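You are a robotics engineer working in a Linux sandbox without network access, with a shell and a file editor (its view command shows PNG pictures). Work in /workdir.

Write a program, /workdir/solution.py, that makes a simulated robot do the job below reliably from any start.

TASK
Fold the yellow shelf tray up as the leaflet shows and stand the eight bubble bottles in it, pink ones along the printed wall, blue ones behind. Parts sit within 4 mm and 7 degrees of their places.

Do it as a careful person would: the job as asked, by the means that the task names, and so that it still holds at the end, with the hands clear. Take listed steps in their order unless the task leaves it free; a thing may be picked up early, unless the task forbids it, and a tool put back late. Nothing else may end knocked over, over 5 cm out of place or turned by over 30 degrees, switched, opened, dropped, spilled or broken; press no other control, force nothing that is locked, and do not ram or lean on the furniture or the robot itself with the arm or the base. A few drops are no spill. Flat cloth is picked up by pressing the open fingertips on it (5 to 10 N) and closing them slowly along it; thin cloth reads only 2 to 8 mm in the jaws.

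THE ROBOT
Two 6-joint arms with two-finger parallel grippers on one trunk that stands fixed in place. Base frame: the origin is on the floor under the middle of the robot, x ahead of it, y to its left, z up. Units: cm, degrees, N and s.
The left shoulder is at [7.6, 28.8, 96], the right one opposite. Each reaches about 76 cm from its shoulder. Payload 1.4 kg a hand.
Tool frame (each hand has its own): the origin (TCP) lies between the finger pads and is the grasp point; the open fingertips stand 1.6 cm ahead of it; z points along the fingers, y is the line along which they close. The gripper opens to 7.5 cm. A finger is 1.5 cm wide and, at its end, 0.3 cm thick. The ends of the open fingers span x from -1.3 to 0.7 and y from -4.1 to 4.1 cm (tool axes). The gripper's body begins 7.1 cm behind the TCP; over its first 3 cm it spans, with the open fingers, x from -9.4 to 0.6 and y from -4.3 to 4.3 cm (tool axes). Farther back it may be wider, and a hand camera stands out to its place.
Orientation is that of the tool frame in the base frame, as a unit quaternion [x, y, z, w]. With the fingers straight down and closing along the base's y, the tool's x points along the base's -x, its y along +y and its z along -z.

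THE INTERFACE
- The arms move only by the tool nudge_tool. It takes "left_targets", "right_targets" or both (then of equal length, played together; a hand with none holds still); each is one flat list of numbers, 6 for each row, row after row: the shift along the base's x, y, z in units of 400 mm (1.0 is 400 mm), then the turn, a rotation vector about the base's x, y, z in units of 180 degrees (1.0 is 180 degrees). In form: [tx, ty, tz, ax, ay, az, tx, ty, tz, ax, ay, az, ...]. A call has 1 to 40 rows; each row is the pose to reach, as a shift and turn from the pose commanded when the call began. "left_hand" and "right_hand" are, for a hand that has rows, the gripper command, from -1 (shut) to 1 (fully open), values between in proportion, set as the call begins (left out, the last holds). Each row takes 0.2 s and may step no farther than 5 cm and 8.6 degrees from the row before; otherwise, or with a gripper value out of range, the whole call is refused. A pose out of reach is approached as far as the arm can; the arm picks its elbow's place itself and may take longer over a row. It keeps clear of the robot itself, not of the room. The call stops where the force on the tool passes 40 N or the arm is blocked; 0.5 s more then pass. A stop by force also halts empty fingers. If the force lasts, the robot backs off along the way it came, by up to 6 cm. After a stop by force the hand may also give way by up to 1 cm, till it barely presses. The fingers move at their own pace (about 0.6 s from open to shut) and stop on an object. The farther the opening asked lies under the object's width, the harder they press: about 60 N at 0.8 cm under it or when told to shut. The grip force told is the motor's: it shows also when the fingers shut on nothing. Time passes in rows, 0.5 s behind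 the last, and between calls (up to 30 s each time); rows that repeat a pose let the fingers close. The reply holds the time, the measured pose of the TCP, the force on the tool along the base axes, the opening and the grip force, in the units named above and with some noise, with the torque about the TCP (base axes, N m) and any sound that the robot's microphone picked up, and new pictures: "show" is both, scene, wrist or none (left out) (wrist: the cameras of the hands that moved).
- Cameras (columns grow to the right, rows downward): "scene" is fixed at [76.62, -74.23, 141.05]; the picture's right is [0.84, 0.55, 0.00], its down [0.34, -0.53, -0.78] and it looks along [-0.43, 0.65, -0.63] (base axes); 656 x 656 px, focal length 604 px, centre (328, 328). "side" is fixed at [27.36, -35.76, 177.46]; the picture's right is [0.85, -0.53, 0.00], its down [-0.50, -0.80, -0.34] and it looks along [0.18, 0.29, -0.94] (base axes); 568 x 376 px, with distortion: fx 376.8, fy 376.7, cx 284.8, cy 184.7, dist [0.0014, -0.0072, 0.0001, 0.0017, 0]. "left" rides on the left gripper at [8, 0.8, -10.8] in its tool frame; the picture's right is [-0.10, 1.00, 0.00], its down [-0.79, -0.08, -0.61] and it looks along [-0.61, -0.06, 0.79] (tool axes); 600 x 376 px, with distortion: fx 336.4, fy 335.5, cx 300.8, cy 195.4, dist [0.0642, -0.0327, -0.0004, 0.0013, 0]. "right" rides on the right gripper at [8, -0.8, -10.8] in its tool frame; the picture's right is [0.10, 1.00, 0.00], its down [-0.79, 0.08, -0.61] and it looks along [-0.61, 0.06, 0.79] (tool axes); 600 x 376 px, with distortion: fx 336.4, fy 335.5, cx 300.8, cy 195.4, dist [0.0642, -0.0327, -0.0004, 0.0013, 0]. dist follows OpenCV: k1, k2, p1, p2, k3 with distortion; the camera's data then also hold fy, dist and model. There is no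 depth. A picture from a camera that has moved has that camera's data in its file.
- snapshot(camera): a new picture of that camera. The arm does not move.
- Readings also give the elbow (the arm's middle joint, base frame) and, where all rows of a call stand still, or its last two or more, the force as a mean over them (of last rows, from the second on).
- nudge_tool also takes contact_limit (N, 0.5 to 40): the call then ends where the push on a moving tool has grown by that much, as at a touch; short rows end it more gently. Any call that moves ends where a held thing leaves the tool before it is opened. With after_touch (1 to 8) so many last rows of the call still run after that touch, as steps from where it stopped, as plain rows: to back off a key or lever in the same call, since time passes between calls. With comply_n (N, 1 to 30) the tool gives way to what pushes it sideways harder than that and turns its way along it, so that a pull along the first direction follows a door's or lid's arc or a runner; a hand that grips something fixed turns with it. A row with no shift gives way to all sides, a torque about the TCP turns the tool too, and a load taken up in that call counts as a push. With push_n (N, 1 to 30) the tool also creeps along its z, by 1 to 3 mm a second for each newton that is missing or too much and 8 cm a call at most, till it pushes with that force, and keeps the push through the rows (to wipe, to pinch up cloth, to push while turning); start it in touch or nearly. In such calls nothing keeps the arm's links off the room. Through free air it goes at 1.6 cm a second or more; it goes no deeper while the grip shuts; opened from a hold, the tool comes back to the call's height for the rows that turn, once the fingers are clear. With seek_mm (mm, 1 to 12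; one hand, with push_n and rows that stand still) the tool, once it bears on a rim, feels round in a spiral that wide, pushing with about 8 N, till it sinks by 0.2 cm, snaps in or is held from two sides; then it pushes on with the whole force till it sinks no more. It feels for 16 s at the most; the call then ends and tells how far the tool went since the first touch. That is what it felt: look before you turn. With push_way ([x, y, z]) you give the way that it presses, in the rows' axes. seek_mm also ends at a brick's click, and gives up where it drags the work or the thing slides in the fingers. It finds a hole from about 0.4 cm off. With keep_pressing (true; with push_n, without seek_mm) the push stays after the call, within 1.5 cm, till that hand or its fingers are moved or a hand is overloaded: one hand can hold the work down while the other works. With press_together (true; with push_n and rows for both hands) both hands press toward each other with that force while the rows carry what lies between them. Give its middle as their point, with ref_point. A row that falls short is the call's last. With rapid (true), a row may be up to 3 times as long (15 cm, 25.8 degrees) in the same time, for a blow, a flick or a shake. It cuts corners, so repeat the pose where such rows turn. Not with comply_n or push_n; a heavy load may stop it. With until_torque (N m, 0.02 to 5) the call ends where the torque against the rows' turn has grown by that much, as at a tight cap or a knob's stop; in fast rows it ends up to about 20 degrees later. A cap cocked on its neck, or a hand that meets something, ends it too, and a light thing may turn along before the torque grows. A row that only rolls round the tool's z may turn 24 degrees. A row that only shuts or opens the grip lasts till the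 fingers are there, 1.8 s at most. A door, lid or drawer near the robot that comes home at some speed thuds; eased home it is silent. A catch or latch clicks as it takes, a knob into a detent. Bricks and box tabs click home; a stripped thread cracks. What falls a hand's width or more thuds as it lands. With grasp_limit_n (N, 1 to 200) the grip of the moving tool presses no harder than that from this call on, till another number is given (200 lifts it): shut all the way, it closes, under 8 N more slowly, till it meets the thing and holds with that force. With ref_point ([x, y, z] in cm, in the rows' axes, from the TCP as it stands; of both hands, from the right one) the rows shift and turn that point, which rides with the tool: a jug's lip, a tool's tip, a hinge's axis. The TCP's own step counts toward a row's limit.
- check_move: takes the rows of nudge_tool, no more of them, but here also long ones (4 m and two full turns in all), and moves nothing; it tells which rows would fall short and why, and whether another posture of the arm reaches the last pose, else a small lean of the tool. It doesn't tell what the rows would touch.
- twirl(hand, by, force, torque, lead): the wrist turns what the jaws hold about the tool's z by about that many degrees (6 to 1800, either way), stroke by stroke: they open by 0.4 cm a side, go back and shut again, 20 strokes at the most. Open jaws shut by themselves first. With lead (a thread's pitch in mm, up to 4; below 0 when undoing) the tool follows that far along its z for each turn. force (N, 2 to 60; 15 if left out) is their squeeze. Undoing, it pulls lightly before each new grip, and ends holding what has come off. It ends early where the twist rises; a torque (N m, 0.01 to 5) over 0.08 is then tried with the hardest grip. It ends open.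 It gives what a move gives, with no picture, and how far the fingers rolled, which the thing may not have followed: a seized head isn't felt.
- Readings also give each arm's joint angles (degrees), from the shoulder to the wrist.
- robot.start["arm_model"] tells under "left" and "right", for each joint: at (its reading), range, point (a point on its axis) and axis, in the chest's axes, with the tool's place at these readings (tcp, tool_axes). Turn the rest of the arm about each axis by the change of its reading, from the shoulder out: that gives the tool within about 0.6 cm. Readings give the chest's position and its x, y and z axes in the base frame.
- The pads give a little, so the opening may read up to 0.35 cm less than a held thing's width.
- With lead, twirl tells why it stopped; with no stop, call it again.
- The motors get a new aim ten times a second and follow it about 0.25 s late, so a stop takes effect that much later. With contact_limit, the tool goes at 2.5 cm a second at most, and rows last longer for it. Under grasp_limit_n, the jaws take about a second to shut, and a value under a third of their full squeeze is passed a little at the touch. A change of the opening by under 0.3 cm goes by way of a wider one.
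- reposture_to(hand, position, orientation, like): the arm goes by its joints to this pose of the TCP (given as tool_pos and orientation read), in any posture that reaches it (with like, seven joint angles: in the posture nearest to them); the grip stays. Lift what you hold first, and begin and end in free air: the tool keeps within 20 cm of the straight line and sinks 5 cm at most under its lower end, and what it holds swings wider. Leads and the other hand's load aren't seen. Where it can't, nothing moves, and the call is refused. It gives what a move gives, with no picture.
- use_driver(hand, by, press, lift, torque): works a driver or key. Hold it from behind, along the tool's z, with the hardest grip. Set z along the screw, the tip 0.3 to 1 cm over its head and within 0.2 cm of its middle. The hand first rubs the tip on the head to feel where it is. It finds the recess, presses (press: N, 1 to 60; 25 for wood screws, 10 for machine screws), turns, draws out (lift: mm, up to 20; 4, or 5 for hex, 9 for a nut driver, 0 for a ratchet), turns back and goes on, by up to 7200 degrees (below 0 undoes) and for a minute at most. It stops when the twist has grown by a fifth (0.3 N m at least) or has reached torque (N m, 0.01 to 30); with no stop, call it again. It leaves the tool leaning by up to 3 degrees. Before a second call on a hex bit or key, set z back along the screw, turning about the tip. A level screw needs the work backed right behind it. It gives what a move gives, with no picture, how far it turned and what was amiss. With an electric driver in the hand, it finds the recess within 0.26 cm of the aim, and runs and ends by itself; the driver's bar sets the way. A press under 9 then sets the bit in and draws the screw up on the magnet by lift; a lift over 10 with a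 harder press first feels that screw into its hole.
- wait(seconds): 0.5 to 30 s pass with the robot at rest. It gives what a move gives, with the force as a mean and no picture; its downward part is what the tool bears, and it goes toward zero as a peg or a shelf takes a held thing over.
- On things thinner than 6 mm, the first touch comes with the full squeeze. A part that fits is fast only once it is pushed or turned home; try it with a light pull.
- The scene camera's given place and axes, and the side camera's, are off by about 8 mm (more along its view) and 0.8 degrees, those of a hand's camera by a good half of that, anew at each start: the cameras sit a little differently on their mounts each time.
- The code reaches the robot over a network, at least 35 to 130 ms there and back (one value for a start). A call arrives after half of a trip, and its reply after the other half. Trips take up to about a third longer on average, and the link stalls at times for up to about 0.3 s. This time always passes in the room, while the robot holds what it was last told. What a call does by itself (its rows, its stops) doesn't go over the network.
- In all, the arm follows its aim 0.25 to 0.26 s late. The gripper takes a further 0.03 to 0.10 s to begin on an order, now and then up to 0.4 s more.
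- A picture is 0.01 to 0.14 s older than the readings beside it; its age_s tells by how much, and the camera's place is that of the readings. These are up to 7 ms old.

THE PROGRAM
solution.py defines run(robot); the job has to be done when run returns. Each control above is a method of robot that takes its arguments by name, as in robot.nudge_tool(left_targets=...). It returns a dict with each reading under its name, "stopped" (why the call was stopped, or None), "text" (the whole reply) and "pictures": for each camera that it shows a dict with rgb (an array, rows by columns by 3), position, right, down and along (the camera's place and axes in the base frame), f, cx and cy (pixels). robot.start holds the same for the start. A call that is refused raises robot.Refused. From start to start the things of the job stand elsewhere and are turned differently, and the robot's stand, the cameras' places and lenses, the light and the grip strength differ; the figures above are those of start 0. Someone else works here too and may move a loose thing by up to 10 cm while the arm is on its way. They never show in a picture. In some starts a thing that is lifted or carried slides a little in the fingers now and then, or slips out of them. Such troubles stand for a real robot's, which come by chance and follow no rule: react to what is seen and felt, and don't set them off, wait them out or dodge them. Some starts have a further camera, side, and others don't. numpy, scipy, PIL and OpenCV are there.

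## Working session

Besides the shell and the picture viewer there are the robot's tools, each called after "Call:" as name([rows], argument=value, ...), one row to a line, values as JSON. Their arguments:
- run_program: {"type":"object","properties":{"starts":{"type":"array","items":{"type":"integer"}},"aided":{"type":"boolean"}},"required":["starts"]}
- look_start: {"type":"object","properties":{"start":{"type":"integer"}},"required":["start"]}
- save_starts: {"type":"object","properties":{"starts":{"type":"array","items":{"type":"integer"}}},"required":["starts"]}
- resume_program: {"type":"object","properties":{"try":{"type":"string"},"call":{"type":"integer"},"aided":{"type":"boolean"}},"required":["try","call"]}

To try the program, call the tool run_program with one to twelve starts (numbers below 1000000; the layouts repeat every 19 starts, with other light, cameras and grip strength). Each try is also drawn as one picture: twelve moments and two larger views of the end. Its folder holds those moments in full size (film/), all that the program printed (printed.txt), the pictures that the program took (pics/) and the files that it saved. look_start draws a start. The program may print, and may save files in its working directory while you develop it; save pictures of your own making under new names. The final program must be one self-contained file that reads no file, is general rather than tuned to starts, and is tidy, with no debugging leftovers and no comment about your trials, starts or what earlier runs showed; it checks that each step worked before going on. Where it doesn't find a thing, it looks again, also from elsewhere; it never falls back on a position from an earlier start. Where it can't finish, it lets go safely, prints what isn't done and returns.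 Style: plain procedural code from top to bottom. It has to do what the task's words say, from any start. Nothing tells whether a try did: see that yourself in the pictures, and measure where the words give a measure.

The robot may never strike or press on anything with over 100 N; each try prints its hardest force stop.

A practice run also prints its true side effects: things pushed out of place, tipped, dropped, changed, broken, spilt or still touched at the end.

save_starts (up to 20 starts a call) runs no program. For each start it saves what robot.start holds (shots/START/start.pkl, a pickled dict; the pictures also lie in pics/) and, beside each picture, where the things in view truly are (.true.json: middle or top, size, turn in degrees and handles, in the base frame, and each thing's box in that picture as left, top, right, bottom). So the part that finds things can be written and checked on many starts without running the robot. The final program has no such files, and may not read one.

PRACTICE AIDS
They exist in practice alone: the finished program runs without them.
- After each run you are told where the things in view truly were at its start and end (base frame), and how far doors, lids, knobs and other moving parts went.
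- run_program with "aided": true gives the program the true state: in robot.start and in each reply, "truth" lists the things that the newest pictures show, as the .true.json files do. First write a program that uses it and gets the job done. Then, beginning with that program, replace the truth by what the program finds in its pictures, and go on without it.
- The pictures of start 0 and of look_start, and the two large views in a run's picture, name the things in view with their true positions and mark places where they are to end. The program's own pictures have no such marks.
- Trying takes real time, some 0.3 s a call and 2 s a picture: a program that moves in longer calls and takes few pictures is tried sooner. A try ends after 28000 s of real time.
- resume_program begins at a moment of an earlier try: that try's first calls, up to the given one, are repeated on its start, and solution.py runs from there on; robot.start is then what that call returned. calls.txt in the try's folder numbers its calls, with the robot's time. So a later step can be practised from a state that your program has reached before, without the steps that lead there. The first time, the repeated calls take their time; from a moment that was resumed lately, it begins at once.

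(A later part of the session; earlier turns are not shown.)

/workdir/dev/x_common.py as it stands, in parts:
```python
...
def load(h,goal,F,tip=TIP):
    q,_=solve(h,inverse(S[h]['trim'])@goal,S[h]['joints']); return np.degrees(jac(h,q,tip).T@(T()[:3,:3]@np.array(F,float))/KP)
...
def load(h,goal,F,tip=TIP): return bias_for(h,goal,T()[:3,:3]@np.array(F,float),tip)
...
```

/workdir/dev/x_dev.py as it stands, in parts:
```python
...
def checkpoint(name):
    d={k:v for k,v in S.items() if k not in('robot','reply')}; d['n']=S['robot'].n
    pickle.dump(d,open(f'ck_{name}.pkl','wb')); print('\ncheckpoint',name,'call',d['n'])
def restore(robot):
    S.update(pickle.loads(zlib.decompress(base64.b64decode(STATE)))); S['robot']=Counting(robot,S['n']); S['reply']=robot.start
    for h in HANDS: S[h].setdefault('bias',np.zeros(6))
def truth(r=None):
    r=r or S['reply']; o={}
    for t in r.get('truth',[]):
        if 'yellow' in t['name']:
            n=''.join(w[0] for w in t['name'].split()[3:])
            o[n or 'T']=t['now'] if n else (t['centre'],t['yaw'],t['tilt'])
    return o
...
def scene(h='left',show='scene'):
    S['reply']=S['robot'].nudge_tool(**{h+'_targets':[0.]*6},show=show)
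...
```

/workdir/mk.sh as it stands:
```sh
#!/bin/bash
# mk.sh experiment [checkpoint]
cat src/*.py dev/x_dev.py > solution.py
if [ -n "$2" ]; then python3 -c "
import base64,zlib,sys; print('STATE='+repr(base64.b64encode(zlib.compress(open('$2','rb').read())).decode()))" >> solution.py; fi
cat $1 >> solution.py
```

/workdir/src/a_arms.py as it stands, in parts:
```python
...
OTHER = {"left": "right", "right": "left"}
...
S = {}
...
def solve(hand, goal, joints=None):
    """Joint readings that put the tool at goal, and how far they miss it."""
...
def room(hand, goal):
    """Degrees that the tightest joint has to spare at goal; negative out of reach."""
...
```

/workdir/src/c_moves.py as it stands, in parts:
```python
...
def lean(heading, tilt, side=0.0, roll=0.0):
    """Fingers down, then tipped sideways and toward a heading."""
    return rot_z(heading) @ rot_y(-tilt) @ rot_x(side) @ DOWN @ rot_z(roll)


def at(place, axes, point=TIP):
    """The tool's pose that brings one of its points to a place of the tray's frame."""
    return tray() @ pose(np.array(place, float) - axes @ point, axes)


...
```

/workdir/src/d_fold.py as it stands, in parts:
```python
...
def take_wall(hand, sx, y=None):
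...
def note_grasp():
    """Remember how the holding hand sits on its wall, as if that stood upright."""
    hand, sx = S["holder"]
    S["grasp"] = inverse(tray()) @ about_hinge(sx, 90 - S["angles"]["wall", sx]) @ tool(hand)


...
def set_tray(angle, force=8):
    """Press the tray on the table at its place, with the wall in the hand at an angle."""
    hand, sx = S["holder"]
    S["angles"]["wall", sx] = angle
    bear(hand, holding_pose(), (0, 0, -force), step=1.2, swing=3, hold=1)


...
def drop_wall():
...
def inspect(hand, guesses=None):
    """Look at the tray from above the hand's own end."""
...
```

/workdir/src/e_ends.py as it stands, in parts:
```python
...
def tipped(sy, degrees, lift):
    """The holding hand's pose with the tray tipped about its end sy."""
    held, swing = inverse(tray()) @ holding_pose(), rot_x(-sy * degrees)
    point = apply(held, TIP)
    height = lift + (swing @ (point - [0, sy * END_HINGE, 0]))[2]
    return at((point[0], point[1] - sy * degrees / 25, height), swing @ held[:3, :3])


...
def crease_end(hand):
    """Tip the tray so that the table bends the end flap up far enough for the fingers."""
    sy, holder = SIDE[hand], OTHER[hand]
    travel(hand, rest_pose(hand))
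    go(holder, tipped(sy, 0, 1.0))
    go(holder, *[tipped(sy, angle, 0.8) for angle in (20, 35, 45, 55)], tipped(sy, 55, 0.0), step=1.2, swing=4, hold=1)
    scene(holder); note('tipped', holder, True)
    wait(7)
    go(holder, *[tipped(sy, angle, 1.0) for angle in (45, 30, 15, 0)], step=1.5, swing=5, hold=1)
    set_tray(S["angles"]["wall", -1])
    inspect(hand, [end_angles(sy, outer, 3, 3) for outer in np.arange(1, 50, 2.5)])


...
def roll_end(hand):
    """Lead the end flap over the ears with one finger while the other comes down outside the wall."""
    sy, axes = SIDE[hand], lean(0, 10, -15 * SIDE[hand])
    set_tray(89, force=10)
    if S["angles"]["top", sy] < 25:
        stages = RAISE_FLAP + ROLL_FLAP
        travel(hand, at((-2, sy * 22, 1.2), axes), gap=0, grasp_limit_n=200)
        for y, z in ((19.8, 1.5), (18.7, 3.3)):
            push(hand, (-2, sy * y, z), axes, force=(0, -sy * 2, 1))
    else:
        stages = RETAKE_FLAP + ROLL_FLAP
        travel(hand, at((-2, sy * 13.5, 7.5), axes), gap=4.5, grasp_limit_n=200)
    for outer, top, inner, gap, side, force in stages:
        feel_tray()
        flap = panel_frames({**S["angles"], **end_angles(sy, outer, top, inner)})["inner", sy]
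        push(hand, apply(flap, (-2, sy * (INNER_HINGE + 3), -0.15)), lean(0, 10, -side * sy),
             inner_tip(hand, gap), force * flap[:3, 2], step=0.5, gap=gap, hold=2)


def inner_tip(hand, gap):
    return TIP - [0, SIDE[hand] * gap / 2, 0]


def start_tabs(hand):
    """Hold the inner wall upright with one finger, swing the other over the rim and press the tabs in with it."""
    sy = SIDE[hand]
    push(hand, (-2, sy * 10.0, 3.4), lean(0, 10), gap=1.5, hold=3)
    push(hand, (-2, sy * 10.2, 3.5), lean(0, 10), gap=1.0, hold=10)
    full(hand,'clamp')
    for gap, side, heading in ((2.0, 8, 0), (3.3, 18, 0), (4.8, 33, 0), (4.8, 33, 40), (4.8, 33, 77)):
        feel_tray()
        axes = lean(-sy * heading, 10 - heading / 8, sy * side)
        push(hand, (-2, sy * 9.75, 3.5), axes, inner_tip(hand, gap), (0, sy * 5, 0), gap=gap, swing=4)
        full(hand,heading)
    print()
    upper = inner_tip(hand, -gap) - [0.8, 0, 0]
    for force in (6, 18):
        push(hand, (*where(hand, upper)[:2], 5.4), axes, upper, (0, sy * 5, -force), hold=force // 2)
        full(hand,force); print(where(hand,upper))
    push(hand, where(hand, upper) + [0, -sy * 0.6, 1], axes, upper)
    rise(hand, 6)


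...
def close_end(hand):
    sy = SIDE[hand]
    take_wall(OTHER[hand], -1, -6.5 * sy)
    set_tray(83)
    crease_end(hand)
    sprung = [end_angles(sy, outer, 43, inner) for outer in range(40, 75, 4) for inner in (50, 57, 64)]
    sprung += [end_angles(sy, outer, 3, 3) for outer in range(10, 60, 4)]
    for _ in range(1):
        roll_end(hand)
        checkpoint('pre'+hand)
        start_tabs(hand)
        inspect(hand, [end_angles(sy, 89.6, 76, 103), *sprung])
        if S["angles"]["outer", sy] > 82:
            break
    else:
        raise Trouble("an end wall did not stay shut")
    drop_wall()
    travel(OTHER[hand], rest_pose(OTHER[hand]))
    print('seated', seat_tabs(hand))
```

Call:
resume_program(try="067_start12", call=249, aided=true)

```text
start 12: the program ran to its end; ended at 509 s after 21 calls; force stops 1, the hardest at 44 N; side effects: shelf tray front is still touched; picture: runs/085_start12/film.png
truly, at the start (base frame, cm): yellow shelf tray middle [41.3, 5.9, 74.1], turned -96.0 degrees; small bubble bottle middle [30.9, 36.8, 79.9], turned -14.0 degrees; small bubble bottle middle [32.9, -22.4, 79.9], turned -9.0 degrees; small bubble bottle middle [32.3, 43.9, 79.9], turned 5.0 degrees; small bubble bottle middle [36.4, -37.4, 79.9], turned 78.0 degrees; small bubble bottle middle [43.8, -26.0, 79.9], turned 88.0 degrees; small bubble bottle middle [38.5, 32.4, 79.9], turned 24.0 degrees; small bubble bottle middle [57.7, -31.5, 79.9], turned -5.0 degrees; small bubble bottle middle [56.7, 45.2, 79.9], turned 160.0 degrees; yellow shelf tray left front ear middle [35.0, 19.3, 74.1], turned to -0.0 degrees (shut 90.0, open 0.0); yellow shelf tray right front ear middle [32.2, -5.7, 74.1], turned to 0.0 degrees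 (shut 90.0, open 0.0); yellow shelf tray right inner wall middle [39.2, -12.5, 74.1], turned to -0.0 degrees (shut 90.0, open 0.0); yellow shelf tray right wall top middle [39.5, -9.8, 74.1], turned to -0.0 degrees (shut 90.0, open 0.0); yellow shelf tray left outer wall middle [42.8, 18.9, 74.1], turned to 0.0 degrees (shut 90.0, open 0.0); yellow shelf tray left wall top middle [43.1, 21.6, 74.1], turned to -0.0 degrees (shut 90.0, open 0.0); yellow shelf tray right outer wall middle [39.8, -7.0, 74.1], turned to 0.0 degrees (shut 90.0, open 0.0)
truly, at the end (base frame, cm): yellow shelf tray middle [42.4, 1.3, 74.2], turned -92.0 degrees; small bubble bottle middle [30.9, 36.8, 79.9], turned -14.0 degrees; small bubble bottle middle [32.9, -22.4, 79.9], turned -9.0 degrees; small bubble bottle middle [32.3, 43.9, 79.9], turned 5.0 degrees; small bubble bottle middle [36.4, -37.4, 79.9], turned 78.0 degrees; small bubble bottle middle [48.6, -31.2, 77.1], turned 52.0 degrees; small bubble bottle middle [38.5, 32.4, 79.9], turned 24.0 degrees; small bubble bottle middle [57.7, -31.5, 79.9], turned -5.0 degrees; small bubble bottle middle [56.7, 45.2, 79.9], turned 160.0 degrees; yellow shelf tray left front ear middle [39.8, 11.6, 76.4], turned to 91.0 degrees (shut 90.0, open 0.0); yellow shelf tray right inner wall middle [41.8, -16.5, 77.3], turned to 1.4 degrees (shut 90.0, open 0.0); yellow shelf tray front wall middle [37.1, 1.5, 76.6], turned to 92.4 degrees (shut 90.0, open 0.0); yellow shelf tray right wall top middle [41.9, -14.0, 76.2], turned to 1.3 degrees (shut 90.0, open 0.0); yellow shelf tray left outer wall middle [42.9, 14.3, 74.2], turned to 0.3 degrees (shut 90.0, open 0.0); yellow shelf tray left back ear middle [46.3, 11.1, 76.8], turned to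 96.8 degrees (shut 90.0, open 0.0); yellow shelf tray right outer wall middle [42.0, -11.5, 75.1], turned to 22.5 degrees (shut 90.0, open 0.0)
truly, parts that move: yellow shelf tray left front ear turns from 90 (shut) to 0 (open) degrees: -0 at the start, -0 to 91 on the way, 91 at the end; yellow shelf tray right front ear turns from 90 (shut) to 0 (open) degrees: 0 at the start, 0 to 87.1 on the way, 87.1 at the end; yellow shelf tray right inner wall turns from 90 (shut) to 0 (open) degrees: -0 at the start, -0 to 1.4 on the way, 1.4 at the end; yellow shelf tray right wall top turns from 90 (shut) to 0 (open) degrees: -0 at the start, -0 to 1.3 on the way, 1.3 at the end; yellow shelf tray left outer wall turns from 90 (shut) to 0 (open) degrees: 0 at the start, 0 to 0.3 on the way, 0.3 at the end; yellow shelf tray left wall top turns from 90 (shut) to 0 (open) degrees: -0 at the start, -0 to -0 on the way, -0 at the end; yellow shelf tray right outer wall turns from 90 (shut) to 0 (open) degrees: 0 at the start, 0 to 22.5 on the way, 22.5 at the end; yellow shelf tray front wall turns from 90 (shut) to 0 (open) degrees: 81.8 at the start, 78.3 to 92.4 on the way, 92.4 at the end

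 look255 0.75 [42.91  1.8  -0.93] [-0.09  1.    2.07] 
 [pinch T=([42.8, 0.9, 74.2], -92.0, 0) lfe=91.0 fw=79.4 lbe=96.8 rfe=86.9 g0.22/58 F-0,0,8 [-5.88  6.56  2.22]] [tipped T=([43.1, 6.7, 82.8], -92.0, 52) fw=82.4 bw=80.2 rbe=97.9 g0.22/58 F-1,-0,2]

 look268 0.90 [42.24  2.24 -0.32] [-0.16  0.84  1.68] row=26/ rwt=2/1.3 riw=2/1.4

  STOP call 270 stopped in row 6 (right hand): the force on the tool passed its limit at 44 N (the readings are from after the stop); the commanded pose is now the measured one
TROUBLE stopped in row 6 (right hand): the force on the tool passed its limit at 44 N (the readings are from after the stop); the commanded pose is now the measured one
```

```bash
cd /workdir && cat > dev/e37.py <<'E'
@guard
def run(robot):
    restore(robot); S['clicks']=0
    for h,y in (('right',7),('left',0)):
        if 'holder' not in S: inspect(h); take_wall(OTHER[h],-1)
        S['angles']['wall',-1]=83; note_grasp(); S['place']=np.array([43,y,0.]); set_tray(83,3); drop_wall()
        inspect(h); close_end(h); checkpoint('end'+h)
    inspect('left'); scene(); print(truth())
E
./mk.sh dev/e37.py runs/067_start12/ck_earsright.pkl
```

```text
(no output)
```

Call:
resume_program(try="067_start12", call=249, aided=true)

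```text
start 12: the program ran to its end; ended at 542 s after 41 calls; force stops 0; side effects: shelf tray front is still touched; shelf tray right inner is still touched; picture: runs/086_start12/film.png
truly, at the start (base frame, cm): yellow shelf tray middle [41.3, 5.9, 74.1], turned -96.0 degrees; small bubble bottle middle [30.9, 36.8, 79.9], turned -14.0 degrees; small bubble bottle middle [32.9, -22.4, 79.9], turned -9.0 degrees; small bubble bottle middle [32.3, 43.9, 79.9], turned 5.0 degrees; small bubble bottle middle [36.4, -37.4, 79.9], turned 78.0 degrees; small bubble bottle middle [43.8, -26.0, 79.9], turned 88.0 degrees; small bubble bottle middle [38.5, 32.4, 79.9], turned 24.0 degrees; small bubble bottle middle [57.7, -31.5, 79.9], turned -5.0 degrees; small bubble bottle middle [56.7, 45.2, 79.9], turned 160.0 degrees; yellow shelf tray left front ear middle [35.0, 19.3, 74.1], turned to -0.0 degrees (shut 90.0, open 0.0); yellow shelf tray right front ear middle [32.2, -5.7, 74.1], turned to 0.0 degrees (shut 90.0, open 0.0); yellow shelf tray right inner wall middle [39.2, -12.5, 74.1], turned to -0.0 degrees (shut 90.0, open 0.0); yellow shelf tray right wall top middle [39.5, -9.8, 74.1], turned to -0.0 degrees (shut 90.0, open 0.0); yellow shelf tray left outer wall middle [42.8, 18.9, 74.1], turned to 0.0 degrees (shut 90.0, open 0.0); yellow shelf tray left wall top middle [43.1, 21.6, 74.1], turned to -0.0 degrees (shut 90.0, open 0.0); yellow shelf tray right outer wall middle [39.8, -7.0, 74.1], turned to 0.0 degrees (shut 90.0, open 0.0)
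truly, at the end (base frame, cm): yellow shelf tray middle [43.3, 5.1, 74.5], turned -92.0 degrees; small bubble bottle middle [32.9, -22.4, 79.9], turned -9.0 degrees; small bubble bottle middle [36.4, -37.4, 79.9], turned 78.0 degrees; small bubble bottle middle [43.8, -26.0, 79.9], turned 88.0 degrees; small bubble bottle middle [38.5, 32.4, 79.9], turned 24.0 degrees; small bubble bottle middle [57.7, -31.5, 79.9], turned -5.0 degrees; small bubble bottle middle [56.7, 45.2, 79.9], turned 160.0 degrees; yellow shelf tray right wall top middle [42.9, -5.0, 79.8], turned to 66.6 degrees (shut 90.0, open 0.0); yellow shelf tray right front ear middle [39.8, -4.9, 77.1], turned to 89.6 degrees (shut 90.0, open 0.0); yellow shelf tray right inner wall middle [42.9, -4.7, 77.5], turned to 112.7 degrees (shut 90.0, open 0.0); yellow shelf tray right outer wall middle [42.9, -5.4, 77.3], turned to 90.1 degrees (shut 90.0, open 0.0); yellow shelf tray left front ear middle [40.7, 15.4, 76.5], turned to 90.9 degrees (shut 90.0, open 0.0); yellow shelf tray right back ear middle [46.3, -5.2, 77.4], turned to 89.6 degrees (shut 90.0, open 0.0); yellow shelf tray front wall middle [37.9, 5.4, 77.0], turned to 91.1 degrees (shut 90.0, open 0.0); yellow shelf tray left outer wall middle [43.9, 18.0, 74.2], turned to 1.6 degrees (shut 90.0, open 0.0); yellow shelf tray left back ear middle [47.2, 14.9, 76.8], turned to 96.7 degrees (shut 90.0, open 0.0)
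truly, parts that move: yellow shelf tray left front ear turns from 90 (shut) to 0 (open) degrees: -0 at the start, -0 to 91 on the way, 90.9 at the end; yellow shelf tray right front ear turns from 90 (shut) to 0 (open) degrees: 0 at the start, 0 to 90 on the way, 89.6 at the end; yellow shelf tray right inner wall turns from 90 (shut) to 0 (open) degrees: -0 at the start, -0.1 to 112.7 on the way, 112.7 at the end; yellow shelf tray right wall top turns from 90 (shut) to 0 (open) degrees: -0 at the start, -0 to 80.9 on the way, 66.6 at the end; yellow shelf tray left outer wall turns from 90 (shut) to 0 (open) degrees: 0 at the start, -0.1 to 7.3 on the way, 1.6 at the end; yellow shelf tray left wall top turns from 90 (shut) to 0 (open) degrees: -0 at the start, -0 to 1.1 on the way, 1.1 at the end; yellow shelf tray right outer wall turns from 90 (shut) to 0 (open) degrees: 0 at the start, 0 to 90.5 on the way, 90.1 at the end; yellow shelf tray front wall turns from 90 (shut) to 0 (open) degrees: 81.8 at the start, 78.1 to 92.3 on the way, 91.1 at the end

 look255 0.74 [43.29  6.71 -0.34] [-0.01  0.81  1.66] 
 [pinch T=([43.3, 5.9, 74.2], -92.0, 0) lfe=91.0 fw=78.9 lbe=96.8 rfe=86.9 g0.22/58 F1,-0,4 [-5.93  6.64  2.19]] [tipped T=([43.3, 10.6, 82.9], -93.0, 43) fw=84.0 bw=80.2 g0.18/58 F-0,-0,2]

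 look268 0.88 [43.1   6.73 -0.43] [-0.2   1.03  1.57] row=13/ rwt=2/ riw=2/

checkpoint preright call 282
 | clamp [89.9, 69.0, 109.7] 0.93 6 [ 2.  1. -3.] [-10.15   3.31] | 0 [89.3, 62.2, 108.2] 2.07 2 [-1.  4.  2.] [-10.74   3.93] | 0 [90.1, 66.5, 112.7] 3.29 2 [-0.  2.  0.] [-11.43   4.35]TROUBLE the right arm cannot reach [41.1 -4.8 80.2]
```

```bash
cd /workdir && cat dev/off.py; cat > dev/t.py <<'E'
exec(open('/workdir/dev/off.py').read())
S.update(pickle.load(open('runs/086_start12/ck_preright.pkl','rb')))
print(S['right']['range'].T)
for pl in ((43,7,0),(43,0,0),(40,0,0),(46,0,0)):
    S['place']=np.array(pl,float); out=[]
    for gap, side, heading in ((2.0, 8, 0), (3.3, 14, 0), (4.8, 16, 20), (4.8, 26, 45), (4.8, 33, 60), (4.8, 33, 77)):
        axes = lean(heading, 10 - heading / 8, -side); g=at((-2,-9.75,3.5),axes,inner_tip('right',gap)); out.append(round(room('right',g)))
    print(pl,out,solve('right',g)[0].round())
E
python3 dev/t.py
```

```text
import pickle,glob
for f in sorted(glob.glob('/workdir/src/*.py'))+['/workdir/dev/x_dev.py']: exec(open(f).read())
S.update(pickle.load(open('/workdir/runs/005_start12/ck_survey.pkl','rb')))
[[-148.  -88.    2.  -88.    2. -118.]
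 [ 173.  118.  175.   88.  178.  118.]]
(43, 7, 0) [32, 25, 28, 33, 45, 58] [ 49.  45.  90.  30. 119. -31.]
(43, 0, 0) [41, 36, 39, 46, 57, 61] [ 42.  36. 108.  18. 117. -38.]
(40, 0, 0) [44, 39, 42, 48, 56, 60] [ 45.  32. 114.  17. 118. -34.]
(46, 0, 0) [37, 32, 35, 43, 56, 62] [ 39.  39. 102.  20. 116. -41.]
```

```bash
cd /workdir && cat >> dev/t.py <<'E'
S['place']=np.array((43,6,0.))
for side in (18,25,33):
    g=at((-2,-9.75,3.5),lean(0,10,-side),inner_tip('right',4.8)); print(solve('right',g))
E
python3 dev/t.py | tail -3
```

```text
(array([ 37.67,  55.18,  65.45,  65.85, 110.7 ,  41.73]), np.float64(0.0012590792463009447))
(array([ 39.6 ,  62.11,  53.58,  76.86, 115.59,  45.79]), np.float64(0.005091582366910253))
(array([ 41.53,  74.53,  31.33,  88.  , 120.51,  50.98]), np.float64(3.4205314184943343))
```

```bash
cd /workdir && python3 - <<'E'
p='src/e_ends.py'; s=open(p).read()
s=s.replace('''tipped(sy, angle, 0.8) for angle in (20, 35, 45, 55)], tipped(sy, 55, 0.0), step''','''tipped(sy, angle, 0.7) for angle in (20, 35, 45, 58)], step''')
s=s.replace("((2.0, 8, 0), (3.3, 18, 0), (4.8, 33, 0), (4.8, 33, 40), (4.8, 33, 77))","((2.0, 8, 0), (3.3, 13, 0), (4.8, 17, 20), (4.8, 27, 45), (4.8, 33, 60), (4.8, 33, 77))")
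s=s.replace('''    take_wall(OTHER[hand], -1, -6.5 * sy)
    set_tray(83)
    crease_end(hand)
''','''    take_wall(OTHER[hand], -1)
    set_tray(83)
    crease_end(hand)
    drop_wall()
    inspect(hand)
    take_wall(OTHER[hand], -1, -6.5 * sy)
    set_tray(89, force=10)
    inspect(hand)
''').replace('''SIDE[hand])
    set_tray(89, force=10)
''','''SIDE[hand])
''')
open(p,'w').write(s)
E
./mk.sh dev/e37.py runs/067_start12/ck_earsright.pkl
```

```text
(no output)
```

Call:
resume_program(try="067_start12", call=249, aided=true)

```text
start 12: the program ran to its end; ended at 583 s after 70 calls; force stops 0; side effects: shelf tray front is still touched; picture: runs/087_start12/film.png
truly, at the start (base frame, cm): yellow shelf tray middle [41.3, 5.9, 74.1], turned -96.0 degrees; small bubble bottle middle [30.9, 36.8, 79.9], turned -14.0 degrees; small bubble bottle middle [32.9, -22.4, 79.9], turned -9.0 degrees; small bubble bottle middle [32.3, 43.9, 79.9], turned 5.0 degrees; small bubble bottle middle [36.4, -37.4, 79.9], turned 78.0 degrees; small bubble bottle middle [43.8, -26.0, 79.9], turned 88.0 degrees; small bubble bottle middle [38.5, 32.4, 79.9], turned 24.0 degrees; small bubble bottle middle [57.7, -31.5, 79.9], turned -5.0 degrees; small bubble bottle middle [56.7, 45.2, 79.9], turned 160.0 degrees; yellow shelf tray left front ear middle [35.0, 19.3, 74.1], turned to -0.0 degrees (shut 90.0, open 0.0); yellow shelf tray right front ear middle [32.2, -5.7, 74.1], turned to 0.0 degrees (shut 90.0, open 0.0); yellow shelf tray right inner wall middle [39.2, -12.5, 74.1], turned to -0.0 degrees (shut 90.0, open 0.0); yellow shelf tray right wall top middle [39.5, -9.8, 74.1], turned to -0.0 degrees (shut 90.0, open 0.0); yellow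 shelf tray left outer wall middle [42.8, 18.9, 74.1], turned to 0.0 degrees (shut 90.0, open 0.0); yellow shelf tray left wall top middle [43.1, 21.6, 74.1], turned to -0.0 degrees (shut 90.0, open 0.0); yellow shelf tray right outer wall middle [39.8, -7.0, 74.1], turned to 0.0 degrees (shut 90.0, open 0.0)
truly, at the end (base frame, cm): yellow shelf tray middle [42.7, 5.7, 74.2], turned -92.0 degrees; small bubble bottle middle [30.9, 36.8, 79.9], turned -14.0 degrees; small bubble bottle middle [32.9, -22.4, 79.9], turned -9.0 degrees; small bubble bottle middle [32.3, 43.9, 79.9], turned 5.0 degrees; small bubble bottle middle [36.4, -37.4, 79.9], turned 78.0 degrees; small bubble bottle middle [43.8, -26.0, 79.9], turned 88.0 degrees; small bubble bottle middle [38.5, 32.4, 79.9], turned 24.0 degrees; small bubble bottle middle [57.7, -31.5, 79.9], turned -5.0 degrees; small bubble bottle middle [56.7, 45.2, 79.9], turned 160.0 degrees; yellow shelf tray left front ear middle [39.9, 15.9, 76.7], turned to 90.9 degrees (shut 90.0, open 0.0); yellow shelf tray front wall middle [37.2, 5.9, 76.7], turned to 88.5 degrees (shut 90.0, open 0.0); yellow shelf tray left outer wall middle [43.2, 18.7, 74.4], turned to 1.1 degrees (shut 90.0, open 0.0); yellow shelf tray left back ear middle [46.5, 15.5, 77.0], turned to 96.7 degrees (shut 90.0, open 0.0); yellow shelf tray right inner wall middle [42.4, -5.6, 79.6], turned to 61.5 degrees (shut 90.0, open 0.0); yellow shelf tray left wall top middle [43.3, 21.5, 74.5], turned to 0.3 degrees (shut 90.0, open 0.0); yellow shelf tray right wall top middle [42.3, -7.9, 78.3], turned to 45.2 degrees (shut 90.0, open 0.0)
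truly, parts that move: yellow shelf tray left front ear turns from 90 (shut) to 0 (open) degrees: -0 at the start, -0 to 91 on the way, 90.9 at the end; yellow shelf tray right front ear turns from 90 (shut) to 0 (open) degrees: 0 at the start, 0 to 90.3 on the way, 86.9 at the end; yellow shelf tray right inner wall turns from 90 (shut) to 0 (open) degrees: -0 at the start, -0.1 to 108.8 on the way, 61.5 at the end; yellow shelf tray right wall top turns from 90 (shut) to 0 (open) degrees: -0 at the start, -0 to 84.1 on the way, 45.2 at the end; yellow shelf tray left outer wall turns from 90 (shut) to 0 (open) degrees: 0 at the start, 0 to 2.2 on the way, 1.1 at the end; yellow shelf tray left wall top turns from 90 (shut) to 0 (open) degrees: -0 at the start, -0 to 0.3 on the way, 0.3 at the end; yellow shelf tray right outer wall turns from 90 (shut) to 0 (open) degrees: 0 at the start, 0 to 90.6 on the way, 51.5 at the end; yellow shelf tray front wall turns from 90 (shut) to 0 (open) degrees: 81.8 at the start, 78.1 to 88.8 on the way, 88.5 at the end

 look255 0.77 [43.29  6.7  -0.43] [-0.01  0.8   1.57] 
 [pinch T=([43.2, 5.9, 74.1], -92.0, 0) fw=79.2 lfe=91.0 lbe=96.8 bw=80.2 rfe=86.9 g0.22/58 F-2,-1,4 [-5.91  4.05  2.21]] [tipped T=([43.5, 11.3, 83.8], -91.0, 56) fw=82.6 rbe=97.8 g0.22/58 F-1,2,1]

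 look268 0.83 [42.57  7.27  0.31] [-0.13  0.87  1.31] fw=79/84.7 row=23/ rwt=2/1.3 riw=2/1.4

 look273 0.86 [42.71  7.31  0.45] [-0.29  1.01  1.45] 
 [pinch T=([42.8, 6.3, 74.1], -91.0, 0) fw=79.3 riw=1.4 g0.18/57 F-3,-0,6 [-5.78  6.37  2.23]]
 look279 0.75 [42.73  7.18  0.92] [-0.27  0.98  1.92] 

checkpoint preright call 292
 | clamp [89.6, 69.7, 106.4] 1.04 3 [ 0.  0. -2.] [-10.24   3.28] | 0 [89.8, 69.8, 108.8] 2.04 2 [-1.  2.  1.] [-11.14   3.93] | 0 [89.6, 70.8, 106.0] 3.37 2 [-2.  3.  2.] [-11.26   4.13] | 20 [89.6, 70.8, 106.0] 4.81 2 [0. 5. 1.] [-11.84   4.39] | 45 [89.6, 70.8, 106.0] 4.77 1 [1. 8. 2.] [-11.2    4.51] | 60 [89.6, 70.8, 106.0] 4.77 1 [1. 7. 0.] [-10.65   4.74] | 77 [89.6, 70.8, 106.1] 4.77 1 [1. 7. 1.] [-10.23   5.01]
 | 6 [89.6, 70.8, 106.1] 4.77 0 [1. 5. 6.] [-10.02   4.17][ 1.88 -9.75  5.48]
 | 18 [89.6, 70.8, 106.1] 4.85 4 [ 0.  3. 18.] [-10.07   4.19][ 1.84 -9.79  5.51]

 look319 0.68 [42.65  6.64 -0.7 ] [-0.05  0.94  1.3 ] row=49/ rwt=42/45.2 riw=64/61.5
TROUBLE an end wall did not stay shut
```

```bash
cd /workdir && ls && wc -l src/* dev/x_*.py && cat mk.sh && cat src/a_arms.py
```

```text
ck_pre.pkl
dev
mk.sh
pics
runs
shots
solution.py
src
start0
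  268 src/a_arms.py
  401 src/b_vision.py
   68 src/c_moves.py
  236 src/d_fold.py
  120 src/e_ends.py
  156 dev/x_common.py
   64 dev/x_dev.py
 1313 total
#!/bin/bash
# mk.sh experiment [checkpoint]
cat src/*.py dev/x_dev.py > solution.py
if [ -n "$2" ]; then python3 -c "
import base64,zlib,sys; print('STATE='+repr(base64.b64encode(zlib.compress(open('$2','rb').read())).decode()))" >> solution.py; fi
cat $1 >> solution.py
"""Fold a roll-end shelf tray and stand eight bottles in it.

Units are cm, degrees and N. The tray's frame has its origin on the table under the middle
of its floor, x toward the back wall, y toward the left end and z up.
"""
import re

import cv2
import numpy as np
from scipy import ndimage
from scipy.optimize import least_squares
from scipy.spatial.transform import Rotation

HANDS = ("left", "right")
SIDE = {"left": 1, "right": -1}
OTHER = {"left": "right", "right": "left"}
JOINTS = [0, 1, 3, 4, 5, 6]
TABLE_Z = 74.0
UP = np.array([0.0, 0.0, 1.0])
DOWN = np.diag([-1.0, 1.0, -1.0])
TIP = np.array([0.6, 0.0, 1.6])
SERVO_GAIN = np.array([400.0, 420, 420, 13, 12, 10])
FLEX_SHARE = np.array([0.3, 0.3, 0.3, 0.13, 0.13, 0.13])

S = {}


class Trouble(Exception):
    """A step that could not be done."""


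class Halted(Trouble):
    """A move that the robot cut short."""


# ---------------------------------------------------------------- geometry

def unit(v):
    v = np.asarray(v, float)
    return v / np.linalg.norm(v, axis=-1, keepdims=True)


def turn(axis, degrees):
    x, y, z = axis
    k = np.array([[0, -z, y], [z, 0, -x], [-y, x, 0]], float)
    a = np.radians(degrees)
    return np.eye(3) + np.sin(a) * k + (1 - np.cos(a)) * k @ k


def rot_x(degrees):
    return turn((1, 0, 0), degrees)


def rot_y(degrees):
    return turn((0, 1, 0), degrees)


def rot_z(degrees):
    return turn((0, 0, 1), degrees)


def rotvec(matrix):
    return Rotation.from_matrix(matrix).as_rotvec()


def from_rotvec(vector):
    return cv2.Rodrigues(np.asarray(vector, float))[0]


def pose(position, rotation=np.eye(3)):
    out = np.eye(4)
    out[:3, :3] = rotation
    out[:3, 3] = position
    return out


def inverse(frame):
    return pose(-frame[:3, :3].T @ frame[:3, 3], frame[:3, :3].T)


def apply(frame, points):
    return np.asarray(points, float) @ frame[:3, :3].T + frame[:3, 3]


def blend(a, b, t):
    swing = from_rotvec(t * rotvec(b[:3, :3] @ a[:3, :3].T))
    return pose(a[:3, 3] + t * (b[:3, 3] - a[:3, 3]), swing @ a[:3, :3])


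def apart(a, b):
    """Distance and angle between two poses."""
    angle = np.degrees(np.linalg.norm(rotvec(b[:3, :3] @ a[:3, :3].T)))
    return np.linalg.norm(b[:3, 3] - a[:3, 3]), angle


# ---------------------------------------------------------------- arms

def load_arms(start):
    chest = np.array(start["chest position"], float)
    for hand in HANDS:
        model = start["arm_model"][hand]
        axes = Rotation.from_matrix(np.array(model["tool_axes"]).T).as_matrix()
        S[hand] = {
            "at": np.array(model["at"])[JOINTS],
            "range": np.array(model["range"])[JOINTS],
            "points": np.array(model["point"])[JOINTS] + chest,
            "axes": unit(np.array(model["axis"])[JOINTS]),
            "home": pose(np.array(model["tcp"]) + chest, axes),
            "offsets": np.zeros(7),
            "trim": np.eye(4),
            "bias": np.zeros(6),
            "command": reading(hand, start),
            "joints": np.array(start[hand + "_joint angles"])[JOINTS],
        }


def reading(hand, reply):
    axes = Rotation.from_quat(reply[hand + "_orientation"]).as_matrix()
    return pose(reply[hand + "_tool_pos"], axes)


def forward(hand, joints):
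    """The tool's pose, with each joint's place and axis."""
    arm = S[hand]
    frame, points, axes = np.eye(4), [], []
    for point, axis, angle in zip(arm["points"], arm["axes"], joints - arm["at"]):
        points.append(apply(frame, point))
        axes.append(frame[:3, :3] @ axis)
        swing = turn(axis, angle)
        frame = frame @ pose(point - swing @ point, swing)
    return frame @ arm["home"], np.array(points), np.array(axes)


def true_joints(hand, joints, offsets=None):
    """Joint angles with their zero errors and the wrist's sag under the hand's weight."""
    offsets = S[hand]["offsets"] if offsets is None else offsets
    out = joints + offsets[:6]
    out[3] += offsets[6] * np.sin(np.radians(180 - joints[1:4].sum()))
    return out


def solve(hand, goal, joints=None):
    """Joint readings that put the tool at goal, and how far they miss it."""
    arm = S[hand]
    if joints is None:
        dx, dy = goal[:2, 3] - arm["points"][0, :2]
        joints = np.array([np.degrees(np.arctan2(dy, dx)) * arm["axes"][0, 2], 30, 70, 50, 90, 0])
    for _ in range(30):
        tool, points, axes = forward(hand, true_joints(hand, joints))
        error = np.r_[goal[:3, 3] - tool[:3, 3], 20 * rotvec(goal[:3, :3] @ tool[:3, :3].T)]
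        if np.linalg.norm(error) < 0.01:
            break
        jacobian = np.vstack([np.cross(axes, tool[:3, 3] - points).T, 20 * axes.T])
        step = np.degrees(np.linalg.solve(jacobian.T @ jacobian + np.eye(6), jacobian.T @ error))
        step *= min(1.0, 25 / np.abs(step).max())
        joints = np.clip(joints + step, *arm["range"].T)
    return joints, np.linalg.norm(error)


def room(hand, goal):
    """Degrees that the tightest joint has to spare at goal; negative out of reach."""
    joints, miss = solve(hand, goal)
    if miss > 0.05:
        return -miss
    low, high = S[hand]["range"].T
    return min((joints - low - [0, 0, 14, 0, 0, 0]).min(), (high - joints).min())


def corrected(hand, read, joints, offsets=None, bias=0.0):
    """Where the tool truly is when the motors tell the pose read."""
    true = forward(hand, true_joints(hand, joints - FLEX_SHARE * bias, offsets))[0]
    return true @ inverse(forward(hand, joints)[0]) @ read


def tool(hand):
    joints = np.array(S["reply"][hand + "_joint angles"])[JOINTS]
    return S[hand]["trim"] @ corrected(hand, reading(hand, S["reply"]), joints, bias=S[hand]["bias"])


def aim(hand):
    """Where the tool was last told to be."""
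    return S[hand]["trim"] @ forward(hand, true_joints(hand, S[hand]["joints"]))[0]


def joints_now(hand):
    """The joint angles, refined on the finer reading of the tool's pose."""
    joints = np.array(S["reply"][hand + "_joint angles"])[JOINTS]
    return solve(hand, inverse(S[hand]["trim"]) @ tool(hand), joints)[0]


def bias_for(hand, goal, force, point=TIP):
    """The joint offsets with which the soft joints exert a force (base axes) at a point of the tool."""
    joints = solve(hand, inverse(S[hand]["trim"]) @ goal, S[hand]["joints"])[0]
    frame, points, axes = forward(hand, true_joints(hand, joints))
    torques = np.cross(axes, apply(frame, point) - points) @ force / 100
    return np.degrees(torques / SERVO_GAIN) / (1 - FLEX_SHARE)


def line(start, goal, step=3.0, swing=6.5):
    distance, angle = apart(start, goal)
    count = max(1, int(np.ceil(distance / step)), int(np.ceil(angle / swing)))
    return [blend(start, goal, (i + 1) / count) for i in range(count)]


def through(hand, goals, step=3.0, swing=6.5):
    path = [aim(hand)]
    for goal in goals:
        path += line(path[-1], goal, step, swing)
    return path[1:]


def play(paths, grips=None, hold=0, biases=None, **options):
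    """Run the hands through their lists of poses, while their biases fade to the new ones."""
    count, commands = 0, {}
    for hand, path in paths.items():
        arm, commands[hand] = S[hand], []
        joints, bias = arm["joints"], (biases or {}).get(hand, np.zeros(6))
        steps = max(len(path), int(np.abs(bias - arm["bias"]).max() / 2) + 1)
        for i in range(steps):
            goal = path[(i + 1) * len(path) // steps - 1] if (i + 1) * len(path) >= steps else aim(hand)
            joints, miss = solve(hand, inverse(arm["trim"]) @ goal, joints)
            if miss > 0.3:
                raise Trouble(f"the {hand} arm cannot reach {goal[:3, 3].round(1)}")
            now = arm["bias"] + (bias - arm["bias"]) * (i + 1) / steps
            commands[hand].append((forward(hand, joints + now)[0], joints, now))
        count = max(count, steps + hold)
    for hand, gap in (grips or {}).items():
        options[hand + "_hand"] = float(np.clip(gap / 3.75 - 1, -1, 1))
    for first in range(0, count, 40):
        rows = {hand: (rows + rows[-1:] * count)[first:min(count, first + 40)] for hand, rows in commands.items()}
        for hand in rows:
            base = S[hand]["command"]
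            options[hand + "_targets"] = [
                float(value) for row, _, _ in rows[hand]
                for value in np.r_[(row[:3, 3] - base[:3, 3]) / 40,
                                   rotvec(row[:3, :3] @ base[:3, :3].T) / np.pi]]
        reply = S["reply"] = S["robot"].nudge_tool(**options)
        S["clicks"] = S.get("clicks", 0) + str(reply.get("heard", "")).count("click")
        short = re.search(r"out of reach.*?row (\d+)", reply["text"])
        for hand in rows:
            arm = S[hand]
            arm["command"], arm["joints"], arm["bias"] = rows[hand][int(short[1]) - 1 if short else -1]
        if reply["stopped"]:
            halted = [hand for hand in HANDS if hand in rows or f"({hand} hand)" in reply["stopped"]]
            for hand in halted:
                S[hand].update(bias=np.zeros(6), command=reading(hand, reply), adrift=True)
                S[hand]["joints"] = joints_now(hand)
            if "left the tool" in reply["stopped"] and not any(S[hand].get("holds") for hand in halted):
                rest = {hand: through(hand, path[-1:], 0.5, 3) for hand, path in paths.items()}
                return play(rest, None, hold, biases, **options)
        if reply["stopped"] or short:
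            raise Halted(reply["stopped"] or "a pose was out of reach")


def resync(hand):
    """After a stop the robot's aim is known only roughly: in free air, give it an absolute one."""
    arm = S[hand]
    command = forward(hand, arm["joints"])[0]
    S["reply"] = S["robot"].reposture_to(
        hand=hand, position=command[:3, 3].tolist(), like=np.insert(arm["joints"], 2, 0).tolist(),
        orientation=Rotation.from_matrix(command[:3, :3]).as_quat().tolist())
    arm.update(command=command, bias=np.zeros(6), adrift=False)


def go(hand, *goals, step=3.0, swing=6.5, gap=None, bias=None, **options):
    grips = None if gap is None else {hand: gap}
    biases = None if bias is None else {hand: bias}
    play({hand: through(hand, goals, step, swing)}, grips, biases=biases, **options)
```

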